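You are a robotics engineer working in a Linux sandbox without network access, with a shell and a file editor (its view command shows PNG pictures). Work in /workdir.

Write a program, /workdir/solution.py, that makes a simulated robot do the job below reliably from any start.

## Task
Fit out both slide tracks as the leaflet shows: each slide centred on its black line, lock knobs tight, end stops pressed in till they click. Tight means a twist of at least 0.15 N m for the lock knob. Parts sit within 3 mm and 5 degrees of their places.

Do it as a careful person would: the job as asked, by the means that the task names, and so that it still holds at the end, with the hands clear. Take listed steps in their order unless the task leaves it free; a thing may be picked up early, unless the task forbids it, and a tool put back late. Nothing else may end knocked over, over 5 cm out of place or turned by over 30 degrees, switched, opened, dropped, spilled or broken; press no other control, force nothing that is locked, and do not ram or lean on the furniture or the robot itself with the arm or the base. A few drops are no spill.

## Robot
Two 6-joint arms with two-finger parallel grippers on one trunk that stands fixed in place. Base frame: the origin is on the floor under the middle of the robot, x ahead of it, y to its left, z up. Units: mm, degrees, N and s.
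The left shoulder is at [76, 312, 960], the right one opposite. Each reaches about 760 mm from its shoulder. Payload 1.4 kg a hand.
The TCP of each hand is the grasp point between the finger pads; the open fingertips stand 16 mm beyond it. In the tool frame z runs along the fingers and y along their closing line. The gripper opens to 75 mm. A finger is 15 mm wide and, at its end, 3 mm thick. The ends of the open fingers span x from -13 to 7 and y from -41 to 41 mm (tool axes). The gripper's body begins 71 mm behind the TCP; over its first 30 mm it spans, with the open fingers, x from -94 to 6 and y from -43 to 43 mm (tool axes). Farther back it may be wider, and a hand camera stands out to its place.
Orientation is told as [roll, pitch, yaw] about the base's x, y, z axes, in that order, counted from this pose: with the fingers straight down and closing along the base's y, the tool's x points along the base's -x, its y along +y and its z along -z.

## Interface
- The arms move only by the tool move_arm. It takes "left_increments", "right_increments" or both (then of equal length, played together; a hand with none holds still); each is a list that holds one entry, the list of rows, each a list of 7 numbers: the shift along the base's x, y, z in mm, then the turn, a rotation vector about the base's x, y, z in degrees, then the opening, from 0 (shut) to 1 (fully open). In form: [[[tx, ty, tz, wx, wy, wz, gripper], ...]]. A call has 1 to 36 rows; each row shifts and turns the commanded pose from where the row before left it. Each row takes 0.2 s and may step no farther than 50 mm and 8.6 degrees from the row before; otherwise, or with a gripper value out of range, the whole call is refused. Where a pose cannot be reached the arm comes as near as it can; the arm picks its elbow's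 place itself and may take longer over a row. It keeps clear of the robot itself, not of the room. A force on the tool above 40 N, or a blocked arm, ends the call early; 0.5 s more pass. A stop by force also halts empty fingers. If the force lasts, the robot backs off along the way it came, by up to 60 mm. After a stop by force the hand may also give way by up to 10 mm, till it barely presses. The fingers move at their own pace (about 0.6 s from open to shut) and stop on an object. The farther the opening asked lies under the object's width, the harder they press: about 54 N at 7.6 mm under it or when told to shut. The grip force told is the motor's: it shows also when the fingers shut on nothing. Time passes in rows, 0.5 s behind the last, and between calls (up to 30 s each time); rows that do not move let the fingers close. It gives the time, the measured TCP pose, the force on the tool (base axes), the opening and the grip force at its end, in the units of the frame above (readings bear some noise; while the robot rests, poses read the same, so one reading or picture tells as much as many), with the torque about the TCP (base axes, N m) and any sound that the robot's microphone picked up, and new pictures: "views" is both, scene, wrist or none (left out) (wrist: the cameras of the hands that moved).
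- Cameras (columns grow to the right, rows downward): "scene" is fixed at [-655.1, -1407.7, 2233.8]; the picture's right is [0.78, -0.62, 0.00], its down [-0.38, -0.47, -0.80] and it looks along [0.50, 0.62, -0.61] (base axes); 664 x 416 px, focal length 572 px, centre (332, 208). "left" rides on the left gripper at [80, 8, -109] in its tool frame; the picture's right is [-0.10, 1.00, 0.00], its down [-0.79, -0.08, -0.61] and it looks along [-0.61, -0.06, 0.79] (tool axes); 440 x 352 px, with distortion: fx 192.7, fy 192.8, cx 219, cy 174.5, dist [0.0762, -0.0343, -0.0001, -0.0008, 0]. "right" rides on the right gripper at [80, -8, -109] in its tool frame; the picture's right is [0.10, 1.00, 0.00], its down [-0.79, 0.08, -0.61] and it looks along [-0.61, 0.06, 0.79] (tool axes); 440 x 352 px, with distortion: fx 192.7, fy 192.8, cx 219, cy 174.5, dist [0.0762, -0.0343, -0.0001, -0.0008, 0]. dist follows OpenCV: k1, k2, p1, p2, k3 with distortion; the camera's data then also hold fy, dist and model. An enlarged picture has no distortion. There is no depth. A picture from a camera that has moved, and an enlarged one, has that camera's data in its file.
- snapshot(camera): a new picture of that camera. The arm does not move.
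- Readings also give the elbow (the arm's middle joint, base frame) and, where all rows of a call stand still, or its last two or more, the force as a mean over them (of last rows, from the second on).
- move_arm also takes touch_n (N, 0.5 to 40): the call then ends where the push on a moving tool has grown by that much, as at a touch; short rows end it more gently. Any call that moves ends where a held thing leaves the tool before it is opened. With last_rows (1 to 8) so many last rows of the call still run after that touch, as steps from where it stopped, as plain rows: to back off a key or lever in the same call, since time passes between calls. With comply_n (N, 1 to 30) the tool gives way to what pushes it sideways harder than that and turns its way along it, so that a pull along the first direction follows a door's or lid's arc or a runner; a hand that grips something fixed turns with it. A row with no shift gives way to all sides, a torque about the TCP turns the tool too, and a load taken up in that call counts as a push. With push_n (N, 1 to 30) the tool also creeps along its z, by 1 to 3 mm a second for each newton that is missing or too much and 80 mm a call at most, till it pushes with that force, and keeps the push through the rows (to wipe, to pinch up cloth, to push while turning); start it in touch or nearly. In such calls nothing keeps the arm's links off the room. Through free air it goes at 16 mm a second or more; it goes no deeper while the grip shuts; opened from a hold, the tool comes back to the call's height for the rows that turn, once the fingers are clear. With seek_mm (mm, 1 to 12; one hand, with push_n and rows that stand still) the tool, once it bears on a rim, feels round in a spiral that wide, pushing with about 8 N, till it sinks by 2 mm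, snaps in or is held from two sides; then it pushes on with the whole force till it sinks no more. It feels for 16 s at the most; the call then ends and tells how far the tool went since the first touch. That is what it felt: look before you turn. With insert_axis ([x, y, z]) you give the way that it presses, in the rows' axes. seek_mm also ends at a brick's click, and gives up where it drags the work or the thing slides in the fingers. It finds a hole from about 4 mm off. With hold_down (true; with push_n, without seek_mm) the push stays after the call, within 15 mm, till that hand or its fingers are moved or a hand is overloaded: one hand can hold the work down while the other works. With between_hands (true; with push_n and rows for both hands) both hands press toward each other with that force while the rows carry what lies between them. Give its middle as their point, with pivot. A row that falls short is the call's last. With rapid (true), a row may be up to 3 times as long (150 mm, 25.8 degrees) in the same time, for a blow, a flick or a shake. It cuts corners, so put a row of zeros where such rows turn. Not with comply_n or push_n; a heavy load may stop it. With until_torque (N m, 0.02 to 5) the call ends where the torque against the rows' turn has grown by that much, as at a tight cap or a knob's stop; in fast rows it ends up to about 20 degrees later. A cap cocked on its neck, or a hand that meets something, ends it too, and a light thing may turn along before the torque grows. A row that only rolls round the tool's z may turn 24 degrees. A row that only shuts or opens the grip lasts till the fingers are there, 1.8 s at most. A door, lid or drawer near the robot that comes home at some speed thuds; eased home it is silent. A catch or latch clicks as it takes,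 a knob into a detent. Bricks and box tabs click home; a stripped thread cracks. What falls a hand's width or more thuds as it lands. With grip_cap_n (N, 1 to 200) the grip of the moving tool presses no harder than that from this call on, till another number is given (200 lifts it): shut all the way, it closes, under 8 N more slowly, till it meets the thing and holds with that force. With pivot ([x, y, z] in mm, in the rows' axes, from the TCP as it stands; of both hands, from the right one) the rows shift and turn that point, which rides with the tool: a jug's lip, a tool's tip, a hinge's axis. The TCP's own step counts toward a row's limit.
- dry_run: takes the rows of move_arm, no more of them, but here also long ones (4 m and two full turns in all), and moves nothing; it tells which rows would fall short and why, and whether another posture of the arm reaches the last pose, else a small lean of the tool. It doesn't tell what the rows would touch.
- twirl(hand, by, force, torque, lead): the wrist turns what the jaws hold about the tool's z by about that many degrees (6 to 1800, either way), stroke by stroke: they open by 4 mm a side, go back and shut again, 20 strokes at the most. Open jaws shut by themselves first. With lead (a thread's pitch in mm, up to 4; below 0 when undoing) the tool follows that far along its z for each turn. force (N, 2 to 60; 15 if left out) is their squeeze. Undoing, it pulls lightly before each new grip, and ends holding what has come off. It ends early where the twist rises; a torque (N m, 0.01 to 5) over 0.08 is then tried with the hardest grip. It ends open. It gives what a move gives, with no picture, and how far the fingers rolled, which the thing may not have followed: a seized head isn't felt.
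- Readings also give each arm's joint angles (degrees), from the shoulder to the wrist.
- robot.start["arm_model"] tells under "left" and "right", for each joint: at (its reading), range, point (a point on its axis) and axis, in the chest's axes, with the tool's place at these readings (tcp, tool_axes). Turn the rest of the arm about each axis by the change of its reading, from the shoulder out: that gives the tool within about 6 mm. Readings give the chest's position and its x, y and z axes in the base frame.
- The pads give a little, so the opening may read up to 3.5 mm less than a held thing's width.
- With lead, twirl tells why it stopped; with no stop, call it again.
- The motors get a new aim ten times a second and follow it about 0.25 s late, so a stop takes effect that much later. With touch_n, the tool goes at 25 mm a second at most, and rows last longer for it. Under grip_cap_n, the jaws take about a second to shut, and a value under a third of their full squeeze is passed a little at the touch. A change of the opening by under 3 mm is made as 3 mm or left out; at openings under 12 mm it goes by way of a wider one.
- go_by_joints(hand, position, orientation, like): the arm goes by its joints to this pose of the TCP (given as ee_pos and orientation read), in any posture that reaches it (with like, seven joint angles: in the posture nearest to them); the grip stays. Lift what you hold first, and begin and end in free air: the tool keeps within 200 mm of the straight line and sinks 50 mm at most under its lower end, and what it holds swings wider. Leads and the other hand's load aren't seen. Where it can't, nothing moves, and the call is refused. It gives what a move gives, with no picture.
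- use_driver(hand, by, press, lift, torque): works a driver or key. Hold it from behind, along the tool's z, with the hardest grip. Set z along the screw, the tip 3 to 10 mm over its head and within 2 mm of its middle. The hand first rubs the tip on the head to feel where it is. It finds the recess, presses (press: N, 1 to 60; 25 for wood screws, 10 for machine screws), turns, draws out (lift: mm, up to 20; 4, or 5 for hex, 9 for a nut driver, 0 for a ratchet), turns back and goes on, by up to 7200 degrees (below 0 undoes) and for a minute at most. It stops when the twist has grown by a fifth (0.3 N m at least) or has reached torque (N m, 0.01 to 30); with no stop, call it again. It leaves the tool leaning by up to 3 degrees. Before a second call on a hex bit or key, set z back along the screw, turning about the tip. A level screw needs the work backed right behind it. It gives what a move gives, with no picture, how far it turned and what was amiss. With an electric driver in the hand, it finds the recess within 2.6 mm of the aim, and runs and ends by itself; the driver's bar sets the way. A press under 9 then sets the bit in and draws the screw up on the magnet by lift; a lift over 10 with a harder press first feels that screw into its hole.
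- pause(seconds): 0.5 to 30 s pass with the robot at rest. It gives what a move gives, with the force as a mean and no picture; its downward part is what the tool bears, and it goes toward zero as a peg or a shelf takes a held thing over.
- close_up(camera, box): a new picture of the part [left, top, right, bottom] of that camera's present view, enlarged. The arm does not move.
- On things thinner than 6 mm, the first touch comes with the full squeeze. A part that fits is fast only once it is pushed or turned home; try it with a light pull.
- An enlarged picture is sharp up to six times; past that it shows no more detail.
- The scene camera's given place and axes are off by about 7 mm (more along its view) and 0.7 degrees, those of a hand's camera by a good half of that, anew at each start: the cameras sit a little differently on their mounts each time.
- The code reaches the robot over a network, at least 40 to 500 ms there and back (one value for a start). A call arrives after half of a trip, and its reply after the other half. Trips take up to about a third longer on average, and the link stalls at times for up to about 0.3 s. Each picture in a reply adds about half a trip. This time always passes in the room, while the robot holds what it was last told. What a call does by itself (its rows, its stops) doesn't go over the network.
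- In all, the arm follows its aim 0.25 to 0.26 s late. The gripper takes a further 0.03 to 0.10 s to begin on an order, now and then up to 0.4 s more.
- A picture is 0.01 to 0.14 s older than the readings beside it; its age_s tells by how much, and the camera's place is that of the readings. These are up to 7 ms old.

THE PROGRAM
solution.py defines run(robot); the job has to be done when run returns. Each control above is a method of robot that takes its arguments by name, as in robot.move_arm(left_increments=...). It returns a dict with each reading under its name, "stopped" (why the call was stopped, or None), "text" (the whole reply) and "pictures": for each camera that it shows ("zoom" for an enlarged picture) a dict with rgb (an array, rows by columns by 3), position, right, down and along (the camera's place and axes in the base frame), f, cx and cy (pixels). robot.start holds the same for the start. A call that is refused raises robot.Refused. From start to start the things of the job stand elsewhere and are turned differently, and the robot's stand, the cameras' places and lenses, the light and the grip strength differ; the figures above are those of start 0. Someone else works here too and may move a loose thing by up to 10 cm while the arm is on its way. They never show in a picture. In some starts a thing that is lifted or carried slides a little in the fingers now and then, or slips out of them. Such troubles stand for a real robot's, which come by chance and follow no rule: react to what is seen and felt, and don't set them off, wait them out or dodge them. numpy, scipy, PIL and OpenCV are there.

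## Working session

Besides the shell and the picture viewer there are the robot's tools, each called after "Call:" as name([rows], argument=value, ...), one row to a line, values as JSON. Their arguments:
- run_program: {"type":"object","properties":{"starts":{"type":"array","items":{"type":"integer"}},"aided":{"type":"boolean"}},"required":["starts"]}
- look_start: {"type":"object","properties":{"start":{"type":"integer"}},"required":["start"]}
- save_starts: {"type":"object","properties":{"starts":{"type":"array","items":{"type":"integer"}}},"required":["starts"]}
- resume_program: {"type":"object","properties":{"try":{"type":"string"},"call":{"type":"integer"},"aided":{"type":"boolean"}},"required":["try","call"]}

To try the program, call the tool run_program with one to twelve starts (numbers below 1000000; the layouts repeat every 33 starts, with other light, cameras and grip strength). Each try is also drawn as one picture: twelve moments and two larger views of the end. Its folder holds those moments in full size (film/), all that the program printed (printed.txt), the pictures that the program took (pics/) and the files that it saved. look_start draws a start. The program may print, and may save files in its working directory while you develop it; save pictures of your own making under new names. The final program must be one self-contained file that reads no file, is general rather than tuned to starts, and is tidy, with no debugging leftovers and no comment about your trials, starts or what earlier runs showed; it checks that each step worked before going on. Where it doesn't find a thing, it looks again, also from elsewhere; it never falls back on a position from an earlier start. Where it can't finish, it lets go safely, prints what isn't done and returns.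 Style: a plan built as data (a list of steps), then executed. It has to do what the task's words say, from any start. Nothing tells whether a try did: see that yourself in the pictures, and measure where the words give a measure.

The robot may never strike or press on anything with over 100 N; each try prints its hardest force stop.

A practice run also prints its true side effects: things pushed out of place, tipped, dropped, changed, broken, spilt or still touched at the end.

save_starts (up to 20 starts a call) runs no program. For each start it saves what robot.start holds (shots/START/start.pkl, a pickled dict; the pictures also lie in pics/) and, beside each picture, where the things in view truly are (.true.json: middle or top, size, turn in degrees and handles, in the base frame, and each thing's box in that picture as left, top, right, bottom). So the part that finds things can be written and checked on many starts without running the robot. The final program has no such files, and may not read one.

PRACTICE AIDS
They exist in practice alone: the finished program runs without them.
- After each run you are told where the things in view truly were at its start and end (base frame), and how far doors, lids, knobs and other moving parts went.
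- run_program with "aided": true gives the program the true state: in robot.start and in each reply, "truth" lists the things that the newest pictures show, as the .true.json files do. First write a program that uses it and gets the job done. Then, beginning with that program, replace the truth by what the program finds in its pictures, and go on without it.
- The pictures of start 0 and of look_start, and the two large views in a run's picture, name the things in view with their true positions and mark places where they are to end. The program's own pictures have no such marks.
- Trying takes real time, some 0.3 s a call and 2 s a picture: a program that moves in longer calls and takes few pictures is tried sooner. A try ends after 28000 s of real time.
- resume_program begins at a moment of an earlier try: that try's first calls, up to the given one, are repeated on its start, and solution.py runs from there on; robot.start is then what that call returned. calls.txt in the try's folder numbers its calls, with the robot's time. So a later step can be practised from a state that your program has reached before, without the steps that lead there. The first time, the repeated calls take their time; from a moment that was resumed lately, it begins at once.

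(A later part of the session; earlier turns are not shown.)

Call:
run_program(starts=[20,21,22,23,24,25,26,27,28,29,30,31])

```text
start 20: the program ran to its end; ended at 1761 s after 981 calls; force stops 0; side effects: none; picture: runs/046_start20/film.png
truly, at the start (base frame, mm): snap slide middle [203.0, -491.0, 752.0], turned -152.0 degrees; hinge car middle [211.0, -203.0, 762.0], turned -28.0 degrees; eye slide middle [538.0, -485.0, 760.0], turned 76.0 degrees; snap slide middle [453.0, -491.0, 752.0], turned 41.0 degrees; hinge car middle [376.0, -484.0, 762.0], turned -117.0 degrees; eye slide middle [377.0, -576.0, 760.0], turned -159.0 degrees; lock knob middle [490.0, 221.0, 752.0], turned 147.0 degrees; lock knob middle [398.0, 100.0, 752.0], turned 86.0 degrees; end stop middle [262.0, 182.0, 751.0], turned 106.0 degrees; end stop middle [196.0, 131.0, 751.0], turned 134.0 degrees; end stop middle [289.0, 121.0, 751.0], turned -91.0 degrees; end stop middle [343.0, 201.0, 751.0], turned 35.0 degrees; slide track leaflet middle [586.0, -189.0, 873.0], turned -92.0 degrees; hood bow middle [340.0, -679.0, 836.0], turned 0.0 degrees; webbing roll middle [600.0, 200.0, 753.0], turned 180.0 degrees; hood bow middle [340.0, -751.0, 836.0], turned 0.0 degrees
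truly, at the end (base frame, mm): snap slide middle [312.0, -75.0, 764.0], turned 90.0 degrees; hinge car middle [312.0, -149.0, 774.0], turned -91.0 degrees; eye slide middle [312.0, -225.0, 772.0], turned 90.0 degrees; snap slide middle [408.0, -75.0, 764.0], turned -90.0 degrees; hinge car middle [408.0, -149.0, 774.0], turned -91.0 degrees; eye slide middle [408.0, -224.0, 772.0], turned 90.0 degrees; lock knob middle [312.0, -168.0, 792.0], turned 110.0 degrees; lock knob middle [408.0, -168.0, 792.0], turned 53.0 degrees; end stop middle [408.0, -278.0, 764.0], turned 90.0 degrees; end stop middle [312.0, -22.0, 764.0], turned 89.0 degrees; end stop middle [408.0, -22.0, 764.0], turned -91.0 degrees; end stop middle [312.0, -278.0, 764.0], turned 90.0 degrees; hood bow middle [340.0, -679.0, 836.0], turned 0.0 degrees; hood bow middle [340.0, -751.0, 836.0], turned 0.0 degrees
Both slide tracks are fitted out.

start 21: the program ran to its end; ended at 1955 s after 1165 calls; force stops 0; side effects: none; picture: runs/046_start21/film.png
truly, at the start (base frame, mm): snap slide middle [387.0, -22.0, 752.0], turned 108.0 degrees; hinge car middle [410.0, -456.0, 762.0], turned 105.0 degrees; eye slide middle [763.0, -417.0, 760.0], turned 15.0 degrees; snap slide middle [398.0, -231.0, 752.0], turned -119.0 degrees; hinge car middle [511.0, -466.0, 762.0], turned -123.0 degrees; eye slide middle [589.0, -356.0, 760.0], turned -6.0 degrees; lock knob middle [579.0, 362.0, 752.0], turned -4.0 degrees; lock knob middle [708.0, 250.0, 752.0], turned 113.0 degrees; end stop middle [455.0, 227.0, 751.0], turned 91.0 degrees; end stop middle [466.0, 310.0, 751.0], turned 131.0 degrees; end stop middle [564.0, 254.0, 751.0], turned 86.0 degrees; end stop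 middle [552.0, 305.0, 751.0], turned -36.0 degrees; hood bow middle [540.0, -579.0, 836.0], turned 0.0 degrees; hood bow middle [540.0, -651.0, 836.0], turned 0.0 degrees; teak pad middle [540.0, -720.0, 750.0], turned -90.0 degrees
truly, at the end (base frame, mm): snap slide middle [512.0, 25.0, 764.0], turned -90.0 degrees; hinge car middle [512.0, -51.0, 774.0], turned -91.0 degrees; eye slide middle [512.0, -124.0, 772.0], turned 90.0 degrees; snap slide middle [608.0, 27.0, 764.0], turned -89.0 degrees; hinge car middle [608.0, -50.0, 774.0], turned -91.0 degrees; eye slide middle [608.0, -123.0, 772.0], turned -89.0 degrees; lock knob middle [512.0, -70.0, 792.0], turned -127.0 degrees; lock knob middle [608.0, -69.0, 792.0], turned 154.0 degrees; end stop middle [512.0, 78.0, 764.0], turned 90.0 degrees; end stop middle [512.0, -178.0, 764.0], turned -91.0 degrees; end stop middle [608.0, 78.0, 764.0], turned 90.0 degrees; end stop middle [608.0, -178.0, 764.0], turned -90.0 degrees; hood bow middle [540.0, -579.0, 836.0], turned 0.0 degrees; hood bow middle [540.0, -651.0, 836.0], turned 0.0 degrees
Trouble with 'press an end stop into the lettered end of the starboard track': the end stop was not where it had been
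Trouble with 'press an end stop into the lettered end of the starboard track': the end stop was not where it had been
Both slide tracks are fitted out.

start 22: the program ran to its end; ended at 2547 s after 1264 calls; force stops 0; side effects: none; picture: runs/046_start22/film.png
truly, at the start (base frame, mm): snap slide middle [327.0, -151.0, 752.0], turned -6.0 degrees; hinge car middle [546.0, -421.0, 762.0], turned -64.0 degrees; eye slide middle [511.0, -310.0, 760.0], turned 160.0 degrees; snap slide middle [372.0, -368.0, 752.0], turned -40.0 degrees; hinge car middle [380.0, -274.0, 762.0], turned -39.0 degrees; eye slide middle [586.0, -340.0, 760.0], turned 17.0 degrees; lock knob middle [640.0, 383.0, 753.0], turned 67.0 degrees; lock knob middle [535.0, 264.0, 752.0], turned 163.0 degrees; end stop middle [318.0, 295.0, 751.0], turned -62.0 degrees; end stop middle [449.0, 440.0, 751.0], turned 76.0 degrees; end stop middle [401.0, 315.0, 751.0], turned -125.0 degrees; end stop middle [461.0, 360.0, 751.0], turned -81.0 degrees; slide track leaflet middle [734.0, 34.0, 873.0], turned -92.0 degrees
truly, at the end (base frame, mm): snap slide middle [558.0, 75.0, 764.0], turned -90.0 degrees; hinge car middle [462.0, 0.0, 774.0], turned -91.0 degrees; eye slide middle [462.0, -74.0, 772.0], turned -90.0 degrees; snap slide middle [463.0, 74.0, 764.0], turned 90.0 degrees; hinge car middle [558.0, 0.0, 774.0], turned -91.0 degrees; eye slide middle [558.0, -75.0, 772.0], turned 90.0 degrees; lock knob middle [462.0, -19.0, 792.0], turned 81.0 degrees; lock knob middle [558.0, -19.0, 792.0], turned 142.0 degrees; end stop middle [462.0, 128.0, 764.0], turned -91.0 degrees; end stop middle [462.0, -128.0, 764.0], turned 90.0 degrees; end stop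 middle [558.0, 128.0, 764.0], turned -89.0 degrees; end stop middle [558.0, -128.0, 764.0], turned -88.0 degrees; hood bow middle [490.0, -529.0, 836.0], turned 0.0 degrees; hood bow middle [490.0, -601.0, 836.0], turned 0.0 degrees; thumb nut middle [328.0, -750.0, 750.0], turned -90.0 degrees; teak pad middle [490.0, -670.0, 750.0], turned -90.0 degrees
Both slide tracks are fitted out.

start 23: the program ran to its end; ended at 2046 s after 1049 calls; force stops 0; side effects: none; picture: runs/046_start23/film.png
truly, at the start (base frame, mm): snap slide middle [499.0, -407.0, 752.0], turned -77.0 degrees; hinge car middle [370.0, -377.0, 762.0], turned -96.0 degrees; eye slide middle [544.0, -483.0, 760.0], turned -78.0 degrees; snap slide middle [350.0, -86.0, 752.0], turned 73.0 degrees; hinge car middle [469.0, -493.0, 762.0], turned 58.0 degrees; eye slide middle [639.0, -416.0, 760.0], turned -75.0 degrees; lock knob middle [415.0, 284.0, 752.0], turned -170.0 degrees; lock knob middle [577.0, 142.0, 753.0], turned 60.0 degrees; end stop middle [331.0, 85.0, 751.0], turned -80.0 degrees; end stop middle [344.0, 205.0, 751.0], turned 161.0 degrees; end stop middle [413.0, 204.0, 751.0], turned -91.0 degrees; end stop middle [508.0, 265.0, 751.0], turned -107.0 degrees; hood bow middle [490.0, -629.0, 836.0], turned 0.0 degrees; hood bow middle [490.0, -701.0, 836.0], turned 0.0 degrees; teak pad middle [490.0, -770.0, 750.0], turned -90.0 degrees; thumb nut middle [328.0, -850.0, 750.0], turned -90.0 degrees
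truly, at the end (base frame, mm): snap slide middle [558.0, -25.0, 764.0], turned -89.0 degrees; hinge car middle [558.0, -101.0, 774.0], turned -91.0 degrees; eye slide middle [462.0, -175.0, 772.0], turned -90.0 degrees; snap slide middle [461.0, -25.0, 764.0], turned -90.0 degrees; hinge car middle [462.0, -99.0, 774.0], turned -91.0 degrees; eye slide middle [558.0, -174.0, 772.0], turned -90.0 degrees; lock knob middle [462.0, -118.0, 792.0], turned 61.0 degrees; lock knob middle [558.0, -120.0, 792.0], turned 142.0 degrees; end stop middle [462.0, 28.0, 764.0], turned -91.0 degrees; end stop middle [558.0, -228.0, 764.0], turned 91.0 degrees; end stop middle [558.0, 28.0, 764.0], turned -90.0 degrees; end stop middle [462.0, -228.0, 764.0], turned -91.0 degrees; hood bow middle [490.0, -629.0, 836.0], turned 0.0 degrees; hood bow middle [490.0, -701.0, 836.0], turned 0.0 degrees
Both slide tracks are fitted out.

start 24: the program ran to its end; ended at 2120 s after 1175 calls; force stops 0; side effects: none; picture: runs/046_start24/film.png
truly, at the start (base frame, mm): snap slide middle [283.0, -270.0, 752.0], turned 50.0 degrees; hinge car middle [614.0, -336.0, 762.0], turned 179.0 degrees; eye slide middle [482.0, -365.0, 760.0], turned -11.0 degrees; snap slide middle [577.0, -447.0, 752.0], turned -122.0 degrees; hinge car middle [407.0, -335.0, 762.0], turned 164.0 degrees; eye slide middle [423.0, -416.0, 760.0], turned -98.0 degrees; lock knob middle [570.0, 432.0, 752.0], turned 96.0 degrees; lock knob middle [480.0, 283.0, 752.0], turned 117.0 degrees; end stop middle [264.0, 258.0, 751.0], turned 115.0 degrees; end stop middle [287.0, 423.0, 751.0], turned -122.0 degrees; end stop middle [323.0, 205.0, 751.0], turned -91.0 degrees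; end stop middle [379.0, 392.0, 751.0], turned -125.0 degrees; hood bow middle [440.0, -529.0, 836.0], turned 0.0 degrees; hood bow middle [440.0, -601.0, 836.0], turned 0.0 degrees; teak pad middle [440.0, -670.0, 750.0], turned -90.0 degrees; thumb nut middle [278.0, -750.0, 750.0], turned -90.0 degrees
truly, at the end (base frame, mm): snap slide middle [508.0, 76.0, 764.0], turned -90.0 degrees; hinge car middle [412.0, 0.0, 774.0], turned -91.0 degrees; eye slide middle [412.0, -75.0, 772.0], turned 90.0 degrees; snap slide middle [412.0, 75.0, 764.0], turned -90.0 degrees; hinge car middle [508.0, 0.0, 774.0], turned -91.0 degrees; eye slide middle [509.0, -74.0, 772.0], turned 90.0 degrees; lock knob middle [412.0, -19.0, 792.0], turned 139.0 degrees; lock knob middle [508.0, -19.0, 792.0], turned 112.0 degrees; end stop middle [412.0, 128.0, 764.0], turned 90.0 degrees; end stop middle [412.0, -128.0, 764.0], turned 91.0 degrees; end stop middle [508.0, 128.0, 764.0], turned -91.0 degrees; end stop middle [508.0, -128.0, 764.0], turned 89.0 degrees; hood bow middle [440.0, -529.0, 836.0], turned 0.0 degrees; hood bow middle [440.0, -601.0, 836.0], turned 0.0 degrees; thumb nut middle [278.0, -750.0, 750.0], turned -90.0 degrees; teak pad middle [440.0, -670.0, 750.0], turned -90.0 degrees
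Trouble with 'press an end stop into the open end of the port track': the end stop has slid in the fingers
Trouble with 'press an end stop into the open end of the port track': the end stop has slid in the fingers
Both slide tracks are fitted out.

start 25: the program ran to its end; ended at 1809 s after 1032 calls; force stops 0; side effects: none; picture: runs/046_start25/film.png
truly, at the start (base frame, mm): snap slide middle [751.0, -382.0, 752.0], turned -59.0 degrees; hinge car middle [363.0, -352.0, 762.0], turned -36.0 degrees; eye slide middle [582.0, -463.0, 760.0], turned 90.0 degrees; snap slide middle [314.0, -233.0, 752.0], turned 169.0 degrees; hinge car middle [416.0, -443.0, 762.0], turned 141.0 degrees; eye slide middle [582.0, -400.0, 760.0], turned 143.0 degrees; lock knob middle [457.0, 343.0, 752.0], turned 165.0 degrees; lock knob middle [619.0, 111.0, 752.0], turned -11.0 degrees; end stop middle [401.0, 219.0, 751.0], turned 7.0 degrees; end stop middle [354.0, 318.0, 751.0], turned 177.0 degrees; end stop middle [474.0, 196.0, 751.0], turned 108.0 degrees; end stop middle [355.0, 157.0, 751.0], turned -110.0 degrees; slide track leaflet middle [747.0, -100.0, 873.0], turned -90.0 degrees
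truly, at the end (base frame, mm): snap slide middle [558.0, -25.0, 764.0], turned -90.0 degrees; hinge car middle [462.0, -100.0, 774.0], turned -91.0 degrees; eye slide middle [462.0, -175.0, 772.0], turned 90.0 degrees; snap slide middle [463.0, -25.0, 764.0], turned -90.0 degrees; hinge car middle [558.0, -100.0, 774.0], turned -91.0 degrees; eye slide middle [558.0, -175.0, 772.0], turned -90.0 degrees; lock knob middle [462.0, -119.0, 792.0], turned 113.0 degrees; lock knob middle [558.0, -119.0, 792.0], turned -174.0 degrees; end stop middle [558.0, -228.0, 764.0], turned -90.0 degrees; end stop middle [462.0, -228.0, 764.0], turned 90.0 degrees; end stop middle [558.0, 28.0, 764.0], turned 91.0 degrees; end stop middle [462.0, 28.0, 764.0], turned -90.0 degrees; hood bow middle [490.0, -629.0, 836.0], turned 0.0 degrees; hood bow middle [490.0, -701.0, 836.0], turned 0.0 degrees
Trouble with 'press an end stop into the open end of the port track': the end stop was not where it had been
Both slide tracks are fitted out.

start 26: the program ran to its end; ended at 2179 s after 1162 calls; force stops 0; side effects: none; picture: runs/046_start26/film.png
truly, at the start (base frame, mm): snap slide middle [401.0, -88.0, 752.0], turned -177.0 degrees; hinge car middle [657.0, -334.0, 762.0], turned -113.0 degrees; eye slide middle [747.0, -265.0, 760.0], turned 72.0 degrees; snap slide middle [393.0, -299.0, 752.0], turned 108.0 degrees; hinge car middle [384.0, -196.0, 762.0], turned 172.0 degrees; eye slide middle [449.0, -309.0, 760.0], turned 92.0 degrees; lock knob middle [618.0, 429.0, 752.0], turned 84.0 degrees; lock knob middle [680.0, 349.0, 752.0], turned 130.0 degrees; end stop middle [426.0, 331.0, 751.0], turned -84.0 degrees; end stop middle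 [507.0, 304.0, 751.0], turned -40.0 degrees; end stop middle [582.0, 273.0, 751.0], turned -171.0 degrees; end stop middle [441.0, 242.0, 751.0], turned -125.0 degrees
truly, at the end (base frame, mm): snap slide middle [607.0, 75.0, 764.0], turned 90.0 degrees; hinge car middle [608.0, 0.0, 774.0], turned -91.0 degrees; eye slide middle [512.0, -74.0, 772.0], turned 90.0 degrees; snap slide middle [512.0, 75.0, 764.0], turned -90.0 degrees; hinge car middle [512.0, -2.0, 774.0], turned -91.0 degrees; eye slide middle [608.0, -75.0, 772.0], turned 90.0 degrees; lock knob middle [512.0, -21.0, 792.0], turned 141.0 degrees; lock knob middle [608.0, -19.0, 792.0], turned 97.0 degrees; end stop middle [512.0, -128.0, 764.0], turned 90.0 degrees; end stop middle [608.0, -128.0, 764.0], turned 92.0 degrees; end stop middle [608.0, 128.0, 764.0], turned -90.0 degrees; end stop middle [512.0, 128.0, 764.0], turned -91.0 degrees; hood bow middle [540.0, -529.0, 836.0], turned 0.0 degrees; hood bow middle [540.0, -601.0, 836.0], turned 0.0 degrees
Trouble with 'slide a hinge car onto the starboard track': the hinge car was not where it had been
Both slide tracks are fitted out.

start 27: the program ran to its end; ended at 1987 s after 1009 calls; force stops 0; side effects: none; picture: runs/046_start27/film.png
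truly, at the start (base frame, mm): snap slide middle [348.0, -624.0, 752.0], turned -75.0 degrees; hinge car middle [338.0, -321.0, 762.0], turned 178.0 degrees; eye slide middle [551.0, -535.0, 760.0], turned -24.0 degrees; snap slide middle [549.0, -469.0, 752.0], turned 28.0 degrees; hinge car middle [322.0, -526.0, 762.0], turned 86.0 degrees; eye slide middle [681.0, -567.0, 760.0], turned 46.0 degrees; lock knob middle [650.0, 155.0, 752.0], turned 76.0 degrees; lock knob middle [699.0, 13.0, 752.0], turned 11.0 degrees; end stop middle [385.0, 61.0, 751.0], turned -108.0 degrees; end stop middle [377.0, 189.0, 751.0], turned 26.0 degrees; end stop middle [536.0, 80.0, 751.0], turned 146.0 degrees; end stop middle [343.0, 135.0, 751.0], turned -104.0 degrees; hood bow middle [490.0, -729.0, 836.0], turned 0.0 degrees; hood bow middle [490.0, -801.0, 836.0], turned 0.0 degrees
truly, at the end (base frame, mm): snap slide middle [462.0, -125.0, 764.0], turned 90.0 degrees; hinge car middle [558.0, -199.0, 774.0], turned -91.0 degrees; eye slide middle [462.0, -275.0, 772.0], turned -90.0 degrees; snap slide middle [558.0, -126.0, 764.0], turned -89.0 degrees; hinge car middle [462.0, -200.0, 774.0], turned -91.0 degrees; eye slide middle [558.0, -275.0, 772.0], turned 90.0 degrees; lock knob middle [462.0, -219.0, 792.0], turned -96.0 degrees; lock knob middle [558.0, -218.0, 792.0], turned -173.0 degrees; end stop middle [462.0, -72.0, 764.0], turned -89.0 degrees; end stop middle [462.0, -328.0, 764.0], turned -90.0 degrees; end stop middle [558.0, -72.0, 764.0], turned 90.0 degrees; end stop middle [558.0, -328.0, 764.0], turned -90.0 degrees; hood bow middle [490.0, -729.0, 836.0], turned 0.0 degrees
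Both slide tracks are fitted out.

start 28: the program ran to its end; ended at 2059 s after 994 calls; force stops 0; side effects: none; picture: runs/046_start28/film.png
truly, at the start (base frame, mm): snap slide middle [361.0, -361.0, 752.0], turned 16.0 degrees; hinge car middle [318.0, 89.0, 762.0], turned -48.0 degrees; eye slide middle [652.0, -125.0, 760.0], turned 45.0 degrees; snap slide middle [332.0, -294.0, 752.0], turned 79.0 degrees; hinge car middle [433.0, -224.0, 762.0], turned -60.0 degrees; eye slide middle [579.0, -171.0, 760.0], turned 46.0 degrees; lock knob middle [443.0, 524.0, 752.0], turned 136.0 degrees; lock knob middle [485.0, 390.0, 752.0], turned -171.0 degrees; end stop middle [314.0, 321.0, 751.0], turned 78.0 degrees; end stop middle [311.0, 372.0, 751.0], turned -151.0 degrees; end stop middle [415.0, 381.0, 751.0], turned -90.0 degrees; end stop middle [393.0, 477.0, 751.0], turned -93.0 degrees; slide track leaflet middle [684.0, 158.0, 873.0], turned -91.0 degrees; hood bow middle [440.0, -429.0, 836.0], turned 0.0 degrees; hood bow middle [440.0, -501.0, 836.0], turned 0.0 degrees
truly, at the end (base frame, mm): hinge car middle [412.0, 100.0, 774.0], turned -91.0 degrees; eye slide middle [413.0, 25.0, 772.0], turned 90.0 degrees; snap slide middle [508.0, 175.0, 764.0], turned -90.0 degrees; hinge car middle [508.0, 100.0, 774.0], turned -91.0 degrees; eye slide middle [508.0, 25.0, 772.0], turned 90.0 degrees; lock knob middle [412.0, 81.0, 792.0], turned -8.0 degrees; lock knob middle [508.0, 81.0, 792.0], turned 125.0 degrees; end stop middle [412.0, 228.0, 764.0], turned 91.0 degrees; end stop middle [508.0, -28.0, 764.0], turned -90.0 degrees; end stop middle [508.0, 228.0, 764.0], turned -90.0 degrees; end stop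 middle [412.0, -28.0, 764.0], turned -89.0 degrees; hood bow middle [440.0, -429.0, 836.0], turned 0.0 degrees; hood bow middle [440.0, -501.0, 836.0], turned 0.0 degrees; thumb nut middle [278.0, -650.0, 750.0], turned -90.0 degrees; teak pad middle [440.0, -570.0, 750.0], turned -90.0 degrees; teak pad middle [440.0, -638.0, 750.0], turned -90.0 degrees
Both slide tracks are fitted out.

start 29: the program ran to its end; ended at 2449 s after 1267 calls; force stops 0; side effects: none; picture: runs/046_start29/film.png
truly, at the start (base frame, mm): snap slide middle [501.0, -448.0, 752.0], turned 78.0 degrees; hinge car middle [344.0, -214.0, 762.0], turned 10.0 degrees; eye slide middle [633.0, -445.0, 760.0], turned -18.0 degrees; snap slide middle [376.0, -377.0, 752.0], turned 173.0 degrees; hinge car middle [394.0, -308.0, 762.0], turned 131.0 degrees; eye slide middle [525.0, -299.0, 760.0], turned -153.0 degrees; lock knob middle [617.0, 354.0, 752.0], turned -15.0 degrees; lock knob middle [613.0, 278.0, 752.0], turned 19.0 degrees; end stop middle [382.0, 320.0, 751.0], turned 148.0 degrees; end stop middle [422.0, 379.0, 751.0], turned -90.0 degrees; end stop middle [482.0, 302.0, 751.0], turned 121.0 degrees; end stop middle [488.0, 396.0, 751.0], turned -88.0 degrees
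truly, at the end (base frame, mm): snap slide middle [462.0, 75.0, 764.0], turned 90.0 degrees; hinge car middle [462.0, -1.0, 774.0], turned -91.0 degrees; eye slide middle [462.0, -75.0, 772.0], turned 90.0 degrees; snap slide middle [558.0, 75.0, 764.0], turned 90.0 degrees; hinge car middle [558.0, -1.0, 774.0], turned -91.0 degrees; eye slide middle [559.0, -75.0, 772.0], turned -90.0 degrees; lock knob middle [462.0, -20.0, 792.0], turned -173.0 degrees; lock knob middle [558.0, -20.0, 792.0], turned 81.0 degrees; end stop middle [462.0, 128.0, 764.0], turned 90.0 degrees; end stop middle [558.0, -128.0, 764.0], turned 90.0 degrees; end stop middle [558.0, 128.0, 764.0], turned 89.0 degrees; end stop middle [462.0, -128.0, 764.0], turned -89.0 degrees; hood bow middle [490.0, -529.0, 836.0], turned 0.0 degrees; hood bow middle [490.0, -601.0, 836.0], turned 0.0 degrees; thumb nut middle [328.0, -750.0, 750.0], turned -90.0 degrees; teak pad middle [490.0, -670.0, 750.0], turned -90.0 degrees
Trouble with 'screw a lock knob tight in the starboard hinge car': the lock knob has slid in the fingers
Trouble with 'screw a lock knob tight in the starboard hinge car': the hinge car is caught on its way
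Trouble with 'press an end stop into the open end of the starboard track': the end stop has slid in the fingers
Both slide tracks are fitted out.

start 30: the program ran to its end; ended at 2351 s after 1236 calls; force stops 0; side effects: none; picture: runs/046_start30/film.png
truly, at the start (base frame, mm): snap slide middle [359.0, -170.0, 752.0], turned 129.0 degrees; hinge car middle [355.0, -277.0, 762.0], turned 149.0 degrees; eye slide middle [484.0, -336.0, 760.0], turned 38.0 degrees; snap slide middle [485.0, -413.0, 752.0], turned -178.0 degrees; hinge car middle [551.0, -244.0, 762.0], turned -69.0 degrees; eye slide middle [357.0, -346.0, 760.0], turned -68.0 degrees; lock knob middle [633.0, 457.0, 752.0], turned 173.0 degrees; lock knob middle [685.0, 308.0, 752.0], turned 106.0 degrees; end stop middle [335.0, 302.0, 751.0], turned -111.0 degrees; end stop middle [418.0, 430.0, 751.0], turned -7.0 degrees; end stop middle [434.0, 357.0, 751.0], turned 173.0 degrees; end stop middle [509.0, 460.0, 751.0], turned -91.0 degrees; hood bow middle [490.0, -479.0, 836.0], turned 0.0 degrees
truly, at the end (base frame, mm): snap slide middle [558.0, 124.0, 764.0], turned -90.0 degrees; hinge car middle [462.0, 49.0, 774.0], turned -91.0 degrees; eye slide middle [462.0, -24.0, 772.0], turned 90.0 degrees; snap slide middle [462.0, 126.0, 764.0], turned -90.0 degrees; hinge car middle [558.0, 51.0, 774.0], turned -91.0 degrees; eye slide middle [559.0, -25.0, 772.0], turned 90.0 degrees; lock knob middle [462.0, 30.0, 792.0], turned -174.0 degrees; lock knob middle [558.0, 32.0, 792.0], turned 141.0 degrees; end stop middle [462.0, 178.0, 764.0], turned -89.0 degrees; end stop middle [558.0, -78.0, 764.0], turned -91.0 degrees; end stop middle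 [558.0, 178.0, 764.0], turned 89.0 degrees; end stop middle [462.0, -78.0, 764.0], turned -89.0 degrees; hood bow middle [490.0, -479.0, 836.0], turned 0.0 degrees; hood bow middle [490.0, -551.0, 836.0], turned 0.0 degrees; thumb nut middle [328.0, -700.0, 750.0], turned -90.0 degrees; teak pad middle [490.0, -620.0, 750.0], turned -90.0 degrees
Trouble with 'slide a snap slide onto the starboard track': the snap slide is caught on its way
Trouble with 'slide a hinge car onto the starboard track': the hinge car is caught on its way
Trouble with 'screw a lock knob tight in the port hinge car': a place is out of reach
Both slide tracks are fitted out.

start 31: the program ran to its end; ended at 2140 s after 1102 calls; force stops 0; side effects: none; picture: runs/046_start31/film.png
truly, at the start (base frame, mm): snap slide middle [583.0, -552.0, 752.0], turned 26.0 degrees; hinge car middle [242.0, -308.0, 762.0], turned -100.0 degrees; eye slide middle [449.0, -536.0, 760.0], turned 155.0 degrees; snap slide middle [266.0, -615.0, 752.0], turned -138.0 degrees; hinge car middle [442.0, -619.0, 762.0], turned 159.0 degrees; eye slide middle [552.0, -455.0, 760.0], turned -130.0 degrees; lock knob middle [560.0, 137.0, 752.0], turned 9.0 degrees; lock knob middle [459.0, 74.0, 752.0], turned 72.0 degrees; end stop middle [315.0, 108.0, 751.0], turned -78.0 degrees; end stop middle [300.0, 161.0, 751.0], turned 20.0 degrees; end stop middle [398.0, 147.0, 751.0], turned -127.0 degrees; end stop middle [383.0, 217.0, 751.0], turned 153.0 degrees; slide track leaflet middle [633.0, -197.0, 873.0], turned -87.0 degrees
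truly, at the end (base frame, mm): snap slide middle [458.0, -125.0, 764.0], turned 90.0 degrees; hinge car middle [362.0, -199.0, 774.0], turned -91.0 degrees; eye slide middle [362.0, -275.0, 772.0], turned -90.0 degrees; snap slide middle [362.0, -125.0, 764.0], turned 90.0 degrees; hinge car middle [458.0, -200.0, 774.0], turned -91.0 degrees; eye slide middle [458.0, -275.0, 772.0], turned -90.0 degrees; lock knob middle [362.0, -218.0, 792.0], turned 112.0 degrees; lock knob middle [458.0, -219.0, 792.0], turned 107.0 degrees; end stop middle [362.0, -72.0, 764.0], turned -91.0 degrees; end stop middle [458.0, -328.0, 764.0], turned -90.0 degrees; end stop middle [458.0, -72.0, 764.0], turned -89.0 degrees; end stop middle [362.0, -328.0, 764.0], turned -91.0 degrees; hood bow middle [390.0, -729.0, 836.0], turned 0.0 degrees; hood bow middle [390.0, -801.0, 836.0], turned 0.0 degrees
Trouble with 'slide a hinge car onto the port track': the hinge car does not come up
Trouble with 'slide a hinge car onto the port track': the hinge car lies otherwise than it seemed to
Trouble with 'slide a hinge car onto the port track': the hinge car is caught on its way
Trouble with 'slide a hinge car onto the port track': the hinge car is caught on its way
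Trouble with 'slide a hinge car onto the port track': the hinge car is caught on its way
Trouble with 'slide the red eye slide onto the port track': the red eye slide was not where it had been
Both slide tracks are fitted out.
```

```bash
cd /workdir; ls runs/046_start28 runs/046_start28/film; python -c "
from PIL import Image
print(Image.open('runs/046_start28/film.png').size, Image.open('runs/046_start28/film/'+sorted(__import__('os').listdir('runs/046_start28/film'))[-1]).size)"; tail -3 runs/046_start28/calls.txt | cut -c1-200; grep -c "left the tool" runs/046_start*/calls.txt | tr '\n' ' '
```

```text
runs/046_start28:
calls.txt
film
film.png
pics
printed.txt
solution.py

runs/046_start28/film:
00_0s.png
01_58s.png
02_104s.png
03_184s.png
04_293s.png
05_452s.png
06_733s.png
07_906s.png
08_1134s.png
09_1405s.png
10_1729s.png
11_2059s.png
(1280, 1000) (640, 400)
992 2052.6 s close_up
993 2053.1 s close_up
994 2059.3 s move_arm
runs/046_start20/calls.txt:0 runs/046_start21/calls.txt:0 runs/046_start22/calls.txt:0 runs/046_start23/calls.txt:0 runs/046_start24/calls.txt:0 runs/046_start25/calls.txt:0 runs/046_start26/calls.txt:0 runs/046_start27/calls.txt:0 runs/046_start28/calls.txt:0 runs/046_start29/calls.txt:0 runs/046_start30/calls.txt:0 runs/046_start31/calls.txt:0 
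```

View /workdir/runs/046_start28/film.png

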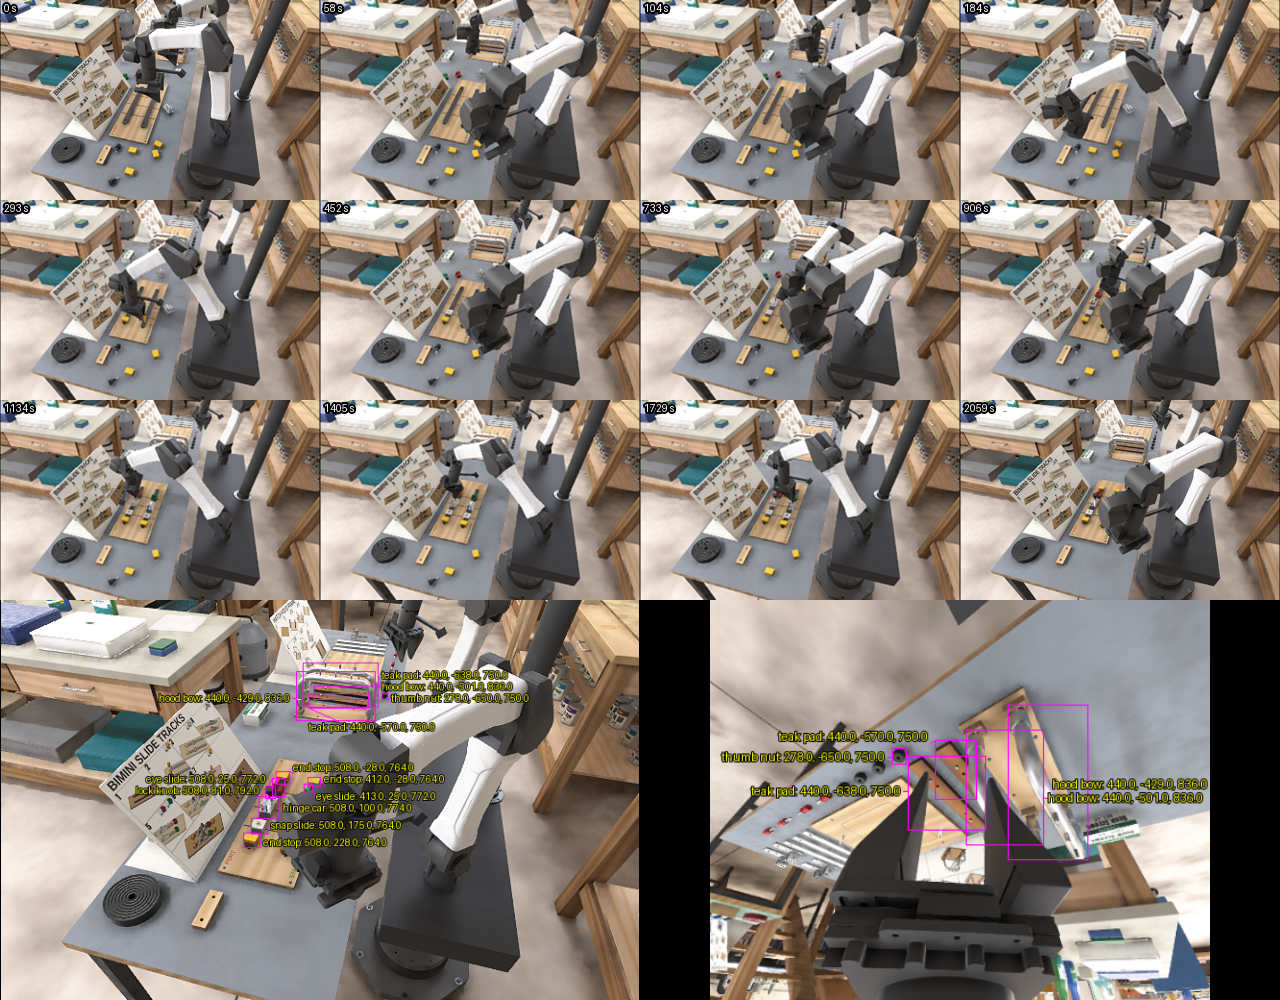

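```bash
cd /workdir && ls runs/046_start28/pics | tail -22 | tr '\n' ' '; python - <<'E'
import glob,cv2,numpy as np
tiles=[]
for s in range(20,32):
    f=sorted(glob.glob(f'runs/046_start{s}/pics/*.png'),key=lambda p:int(p.split('/')[-1].split('_')[0]))
    im=cv2.resize(cv2.imread(f[-2]),(400,320),interpolation=cv2.INTER_AREA)
    cv2.putText(im,f'{s} {f[-2].split("/")[-1]}',(4,16),0,0.55,(0,255,255),2); tiles.append(im)
cv2.imwrite('tmp/end046.png',np.vstack([np.hstack(tiles[i:i+4]) for i in (0,4,8)]))
E
```

```text
975_zoom.json 975_zoom.png 977_zoom.json 977_zoom.png 978_zoom.json 978_zoom.png 986_zoom.json 986_zoom.png 987_zoom.json 987_zoom.png 990_zoom.json 990_zoom.png 991_zoom.json 991_zoom.png 994_zoom.json 994_zoom.png 995_zoom.json 995_zoom.png 998_zoom.json 998_zoom.png 999_zoom.json 999_zoom.png 
```

View /workdir/tmp/end046.png

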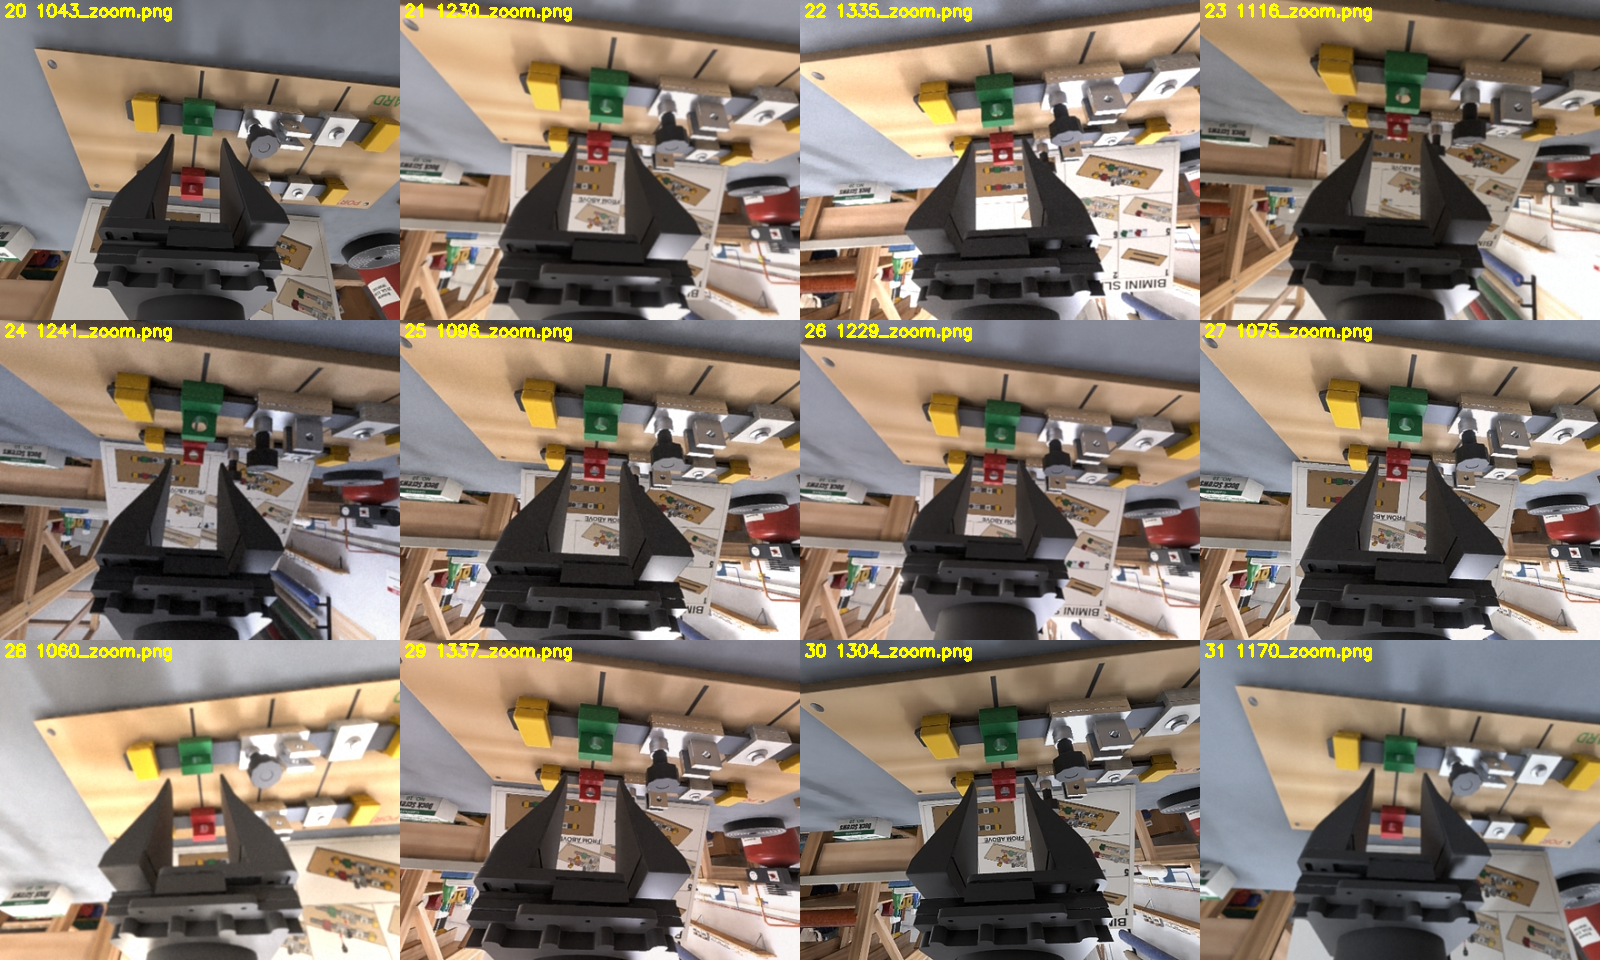

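```bash
cd /workdir && for s in 21 25 26 31; do echo -n "$s early-ended calls: "; grep go_by_joints runs/046_start$s/calls.txt | awk '{printf "%s(%ds) ",$1,$2}'; echo; done; md5sum solution.py runs/046_start31/solution.py
```

```text
21 early-ended calls: 1(0s) 2(1s) 67(84s) 68(84s) 988(1672s) 1043(1758s) 
25 early-ended calls: 1(0s) 2(1s) 53(76s) 54(77s) 723(1173s) 763(1244s) 901(1604s) 
26 early-ended calls: 1(0s) 2(1s) 56(91s) 57(92s) 637(1132s) 837(1462s) 
31 early-ended calls: 1(0s) 2(1s) 67(98s) 68(99s) 284(465s) 815(1517s) 818(1521s) 982(1929s) 
5c72a9705651b23daffcb475f2d6de33  solution.py
5c72a9705651b23daffcb475f2d6de33  runs/046_start31/solution.py
```

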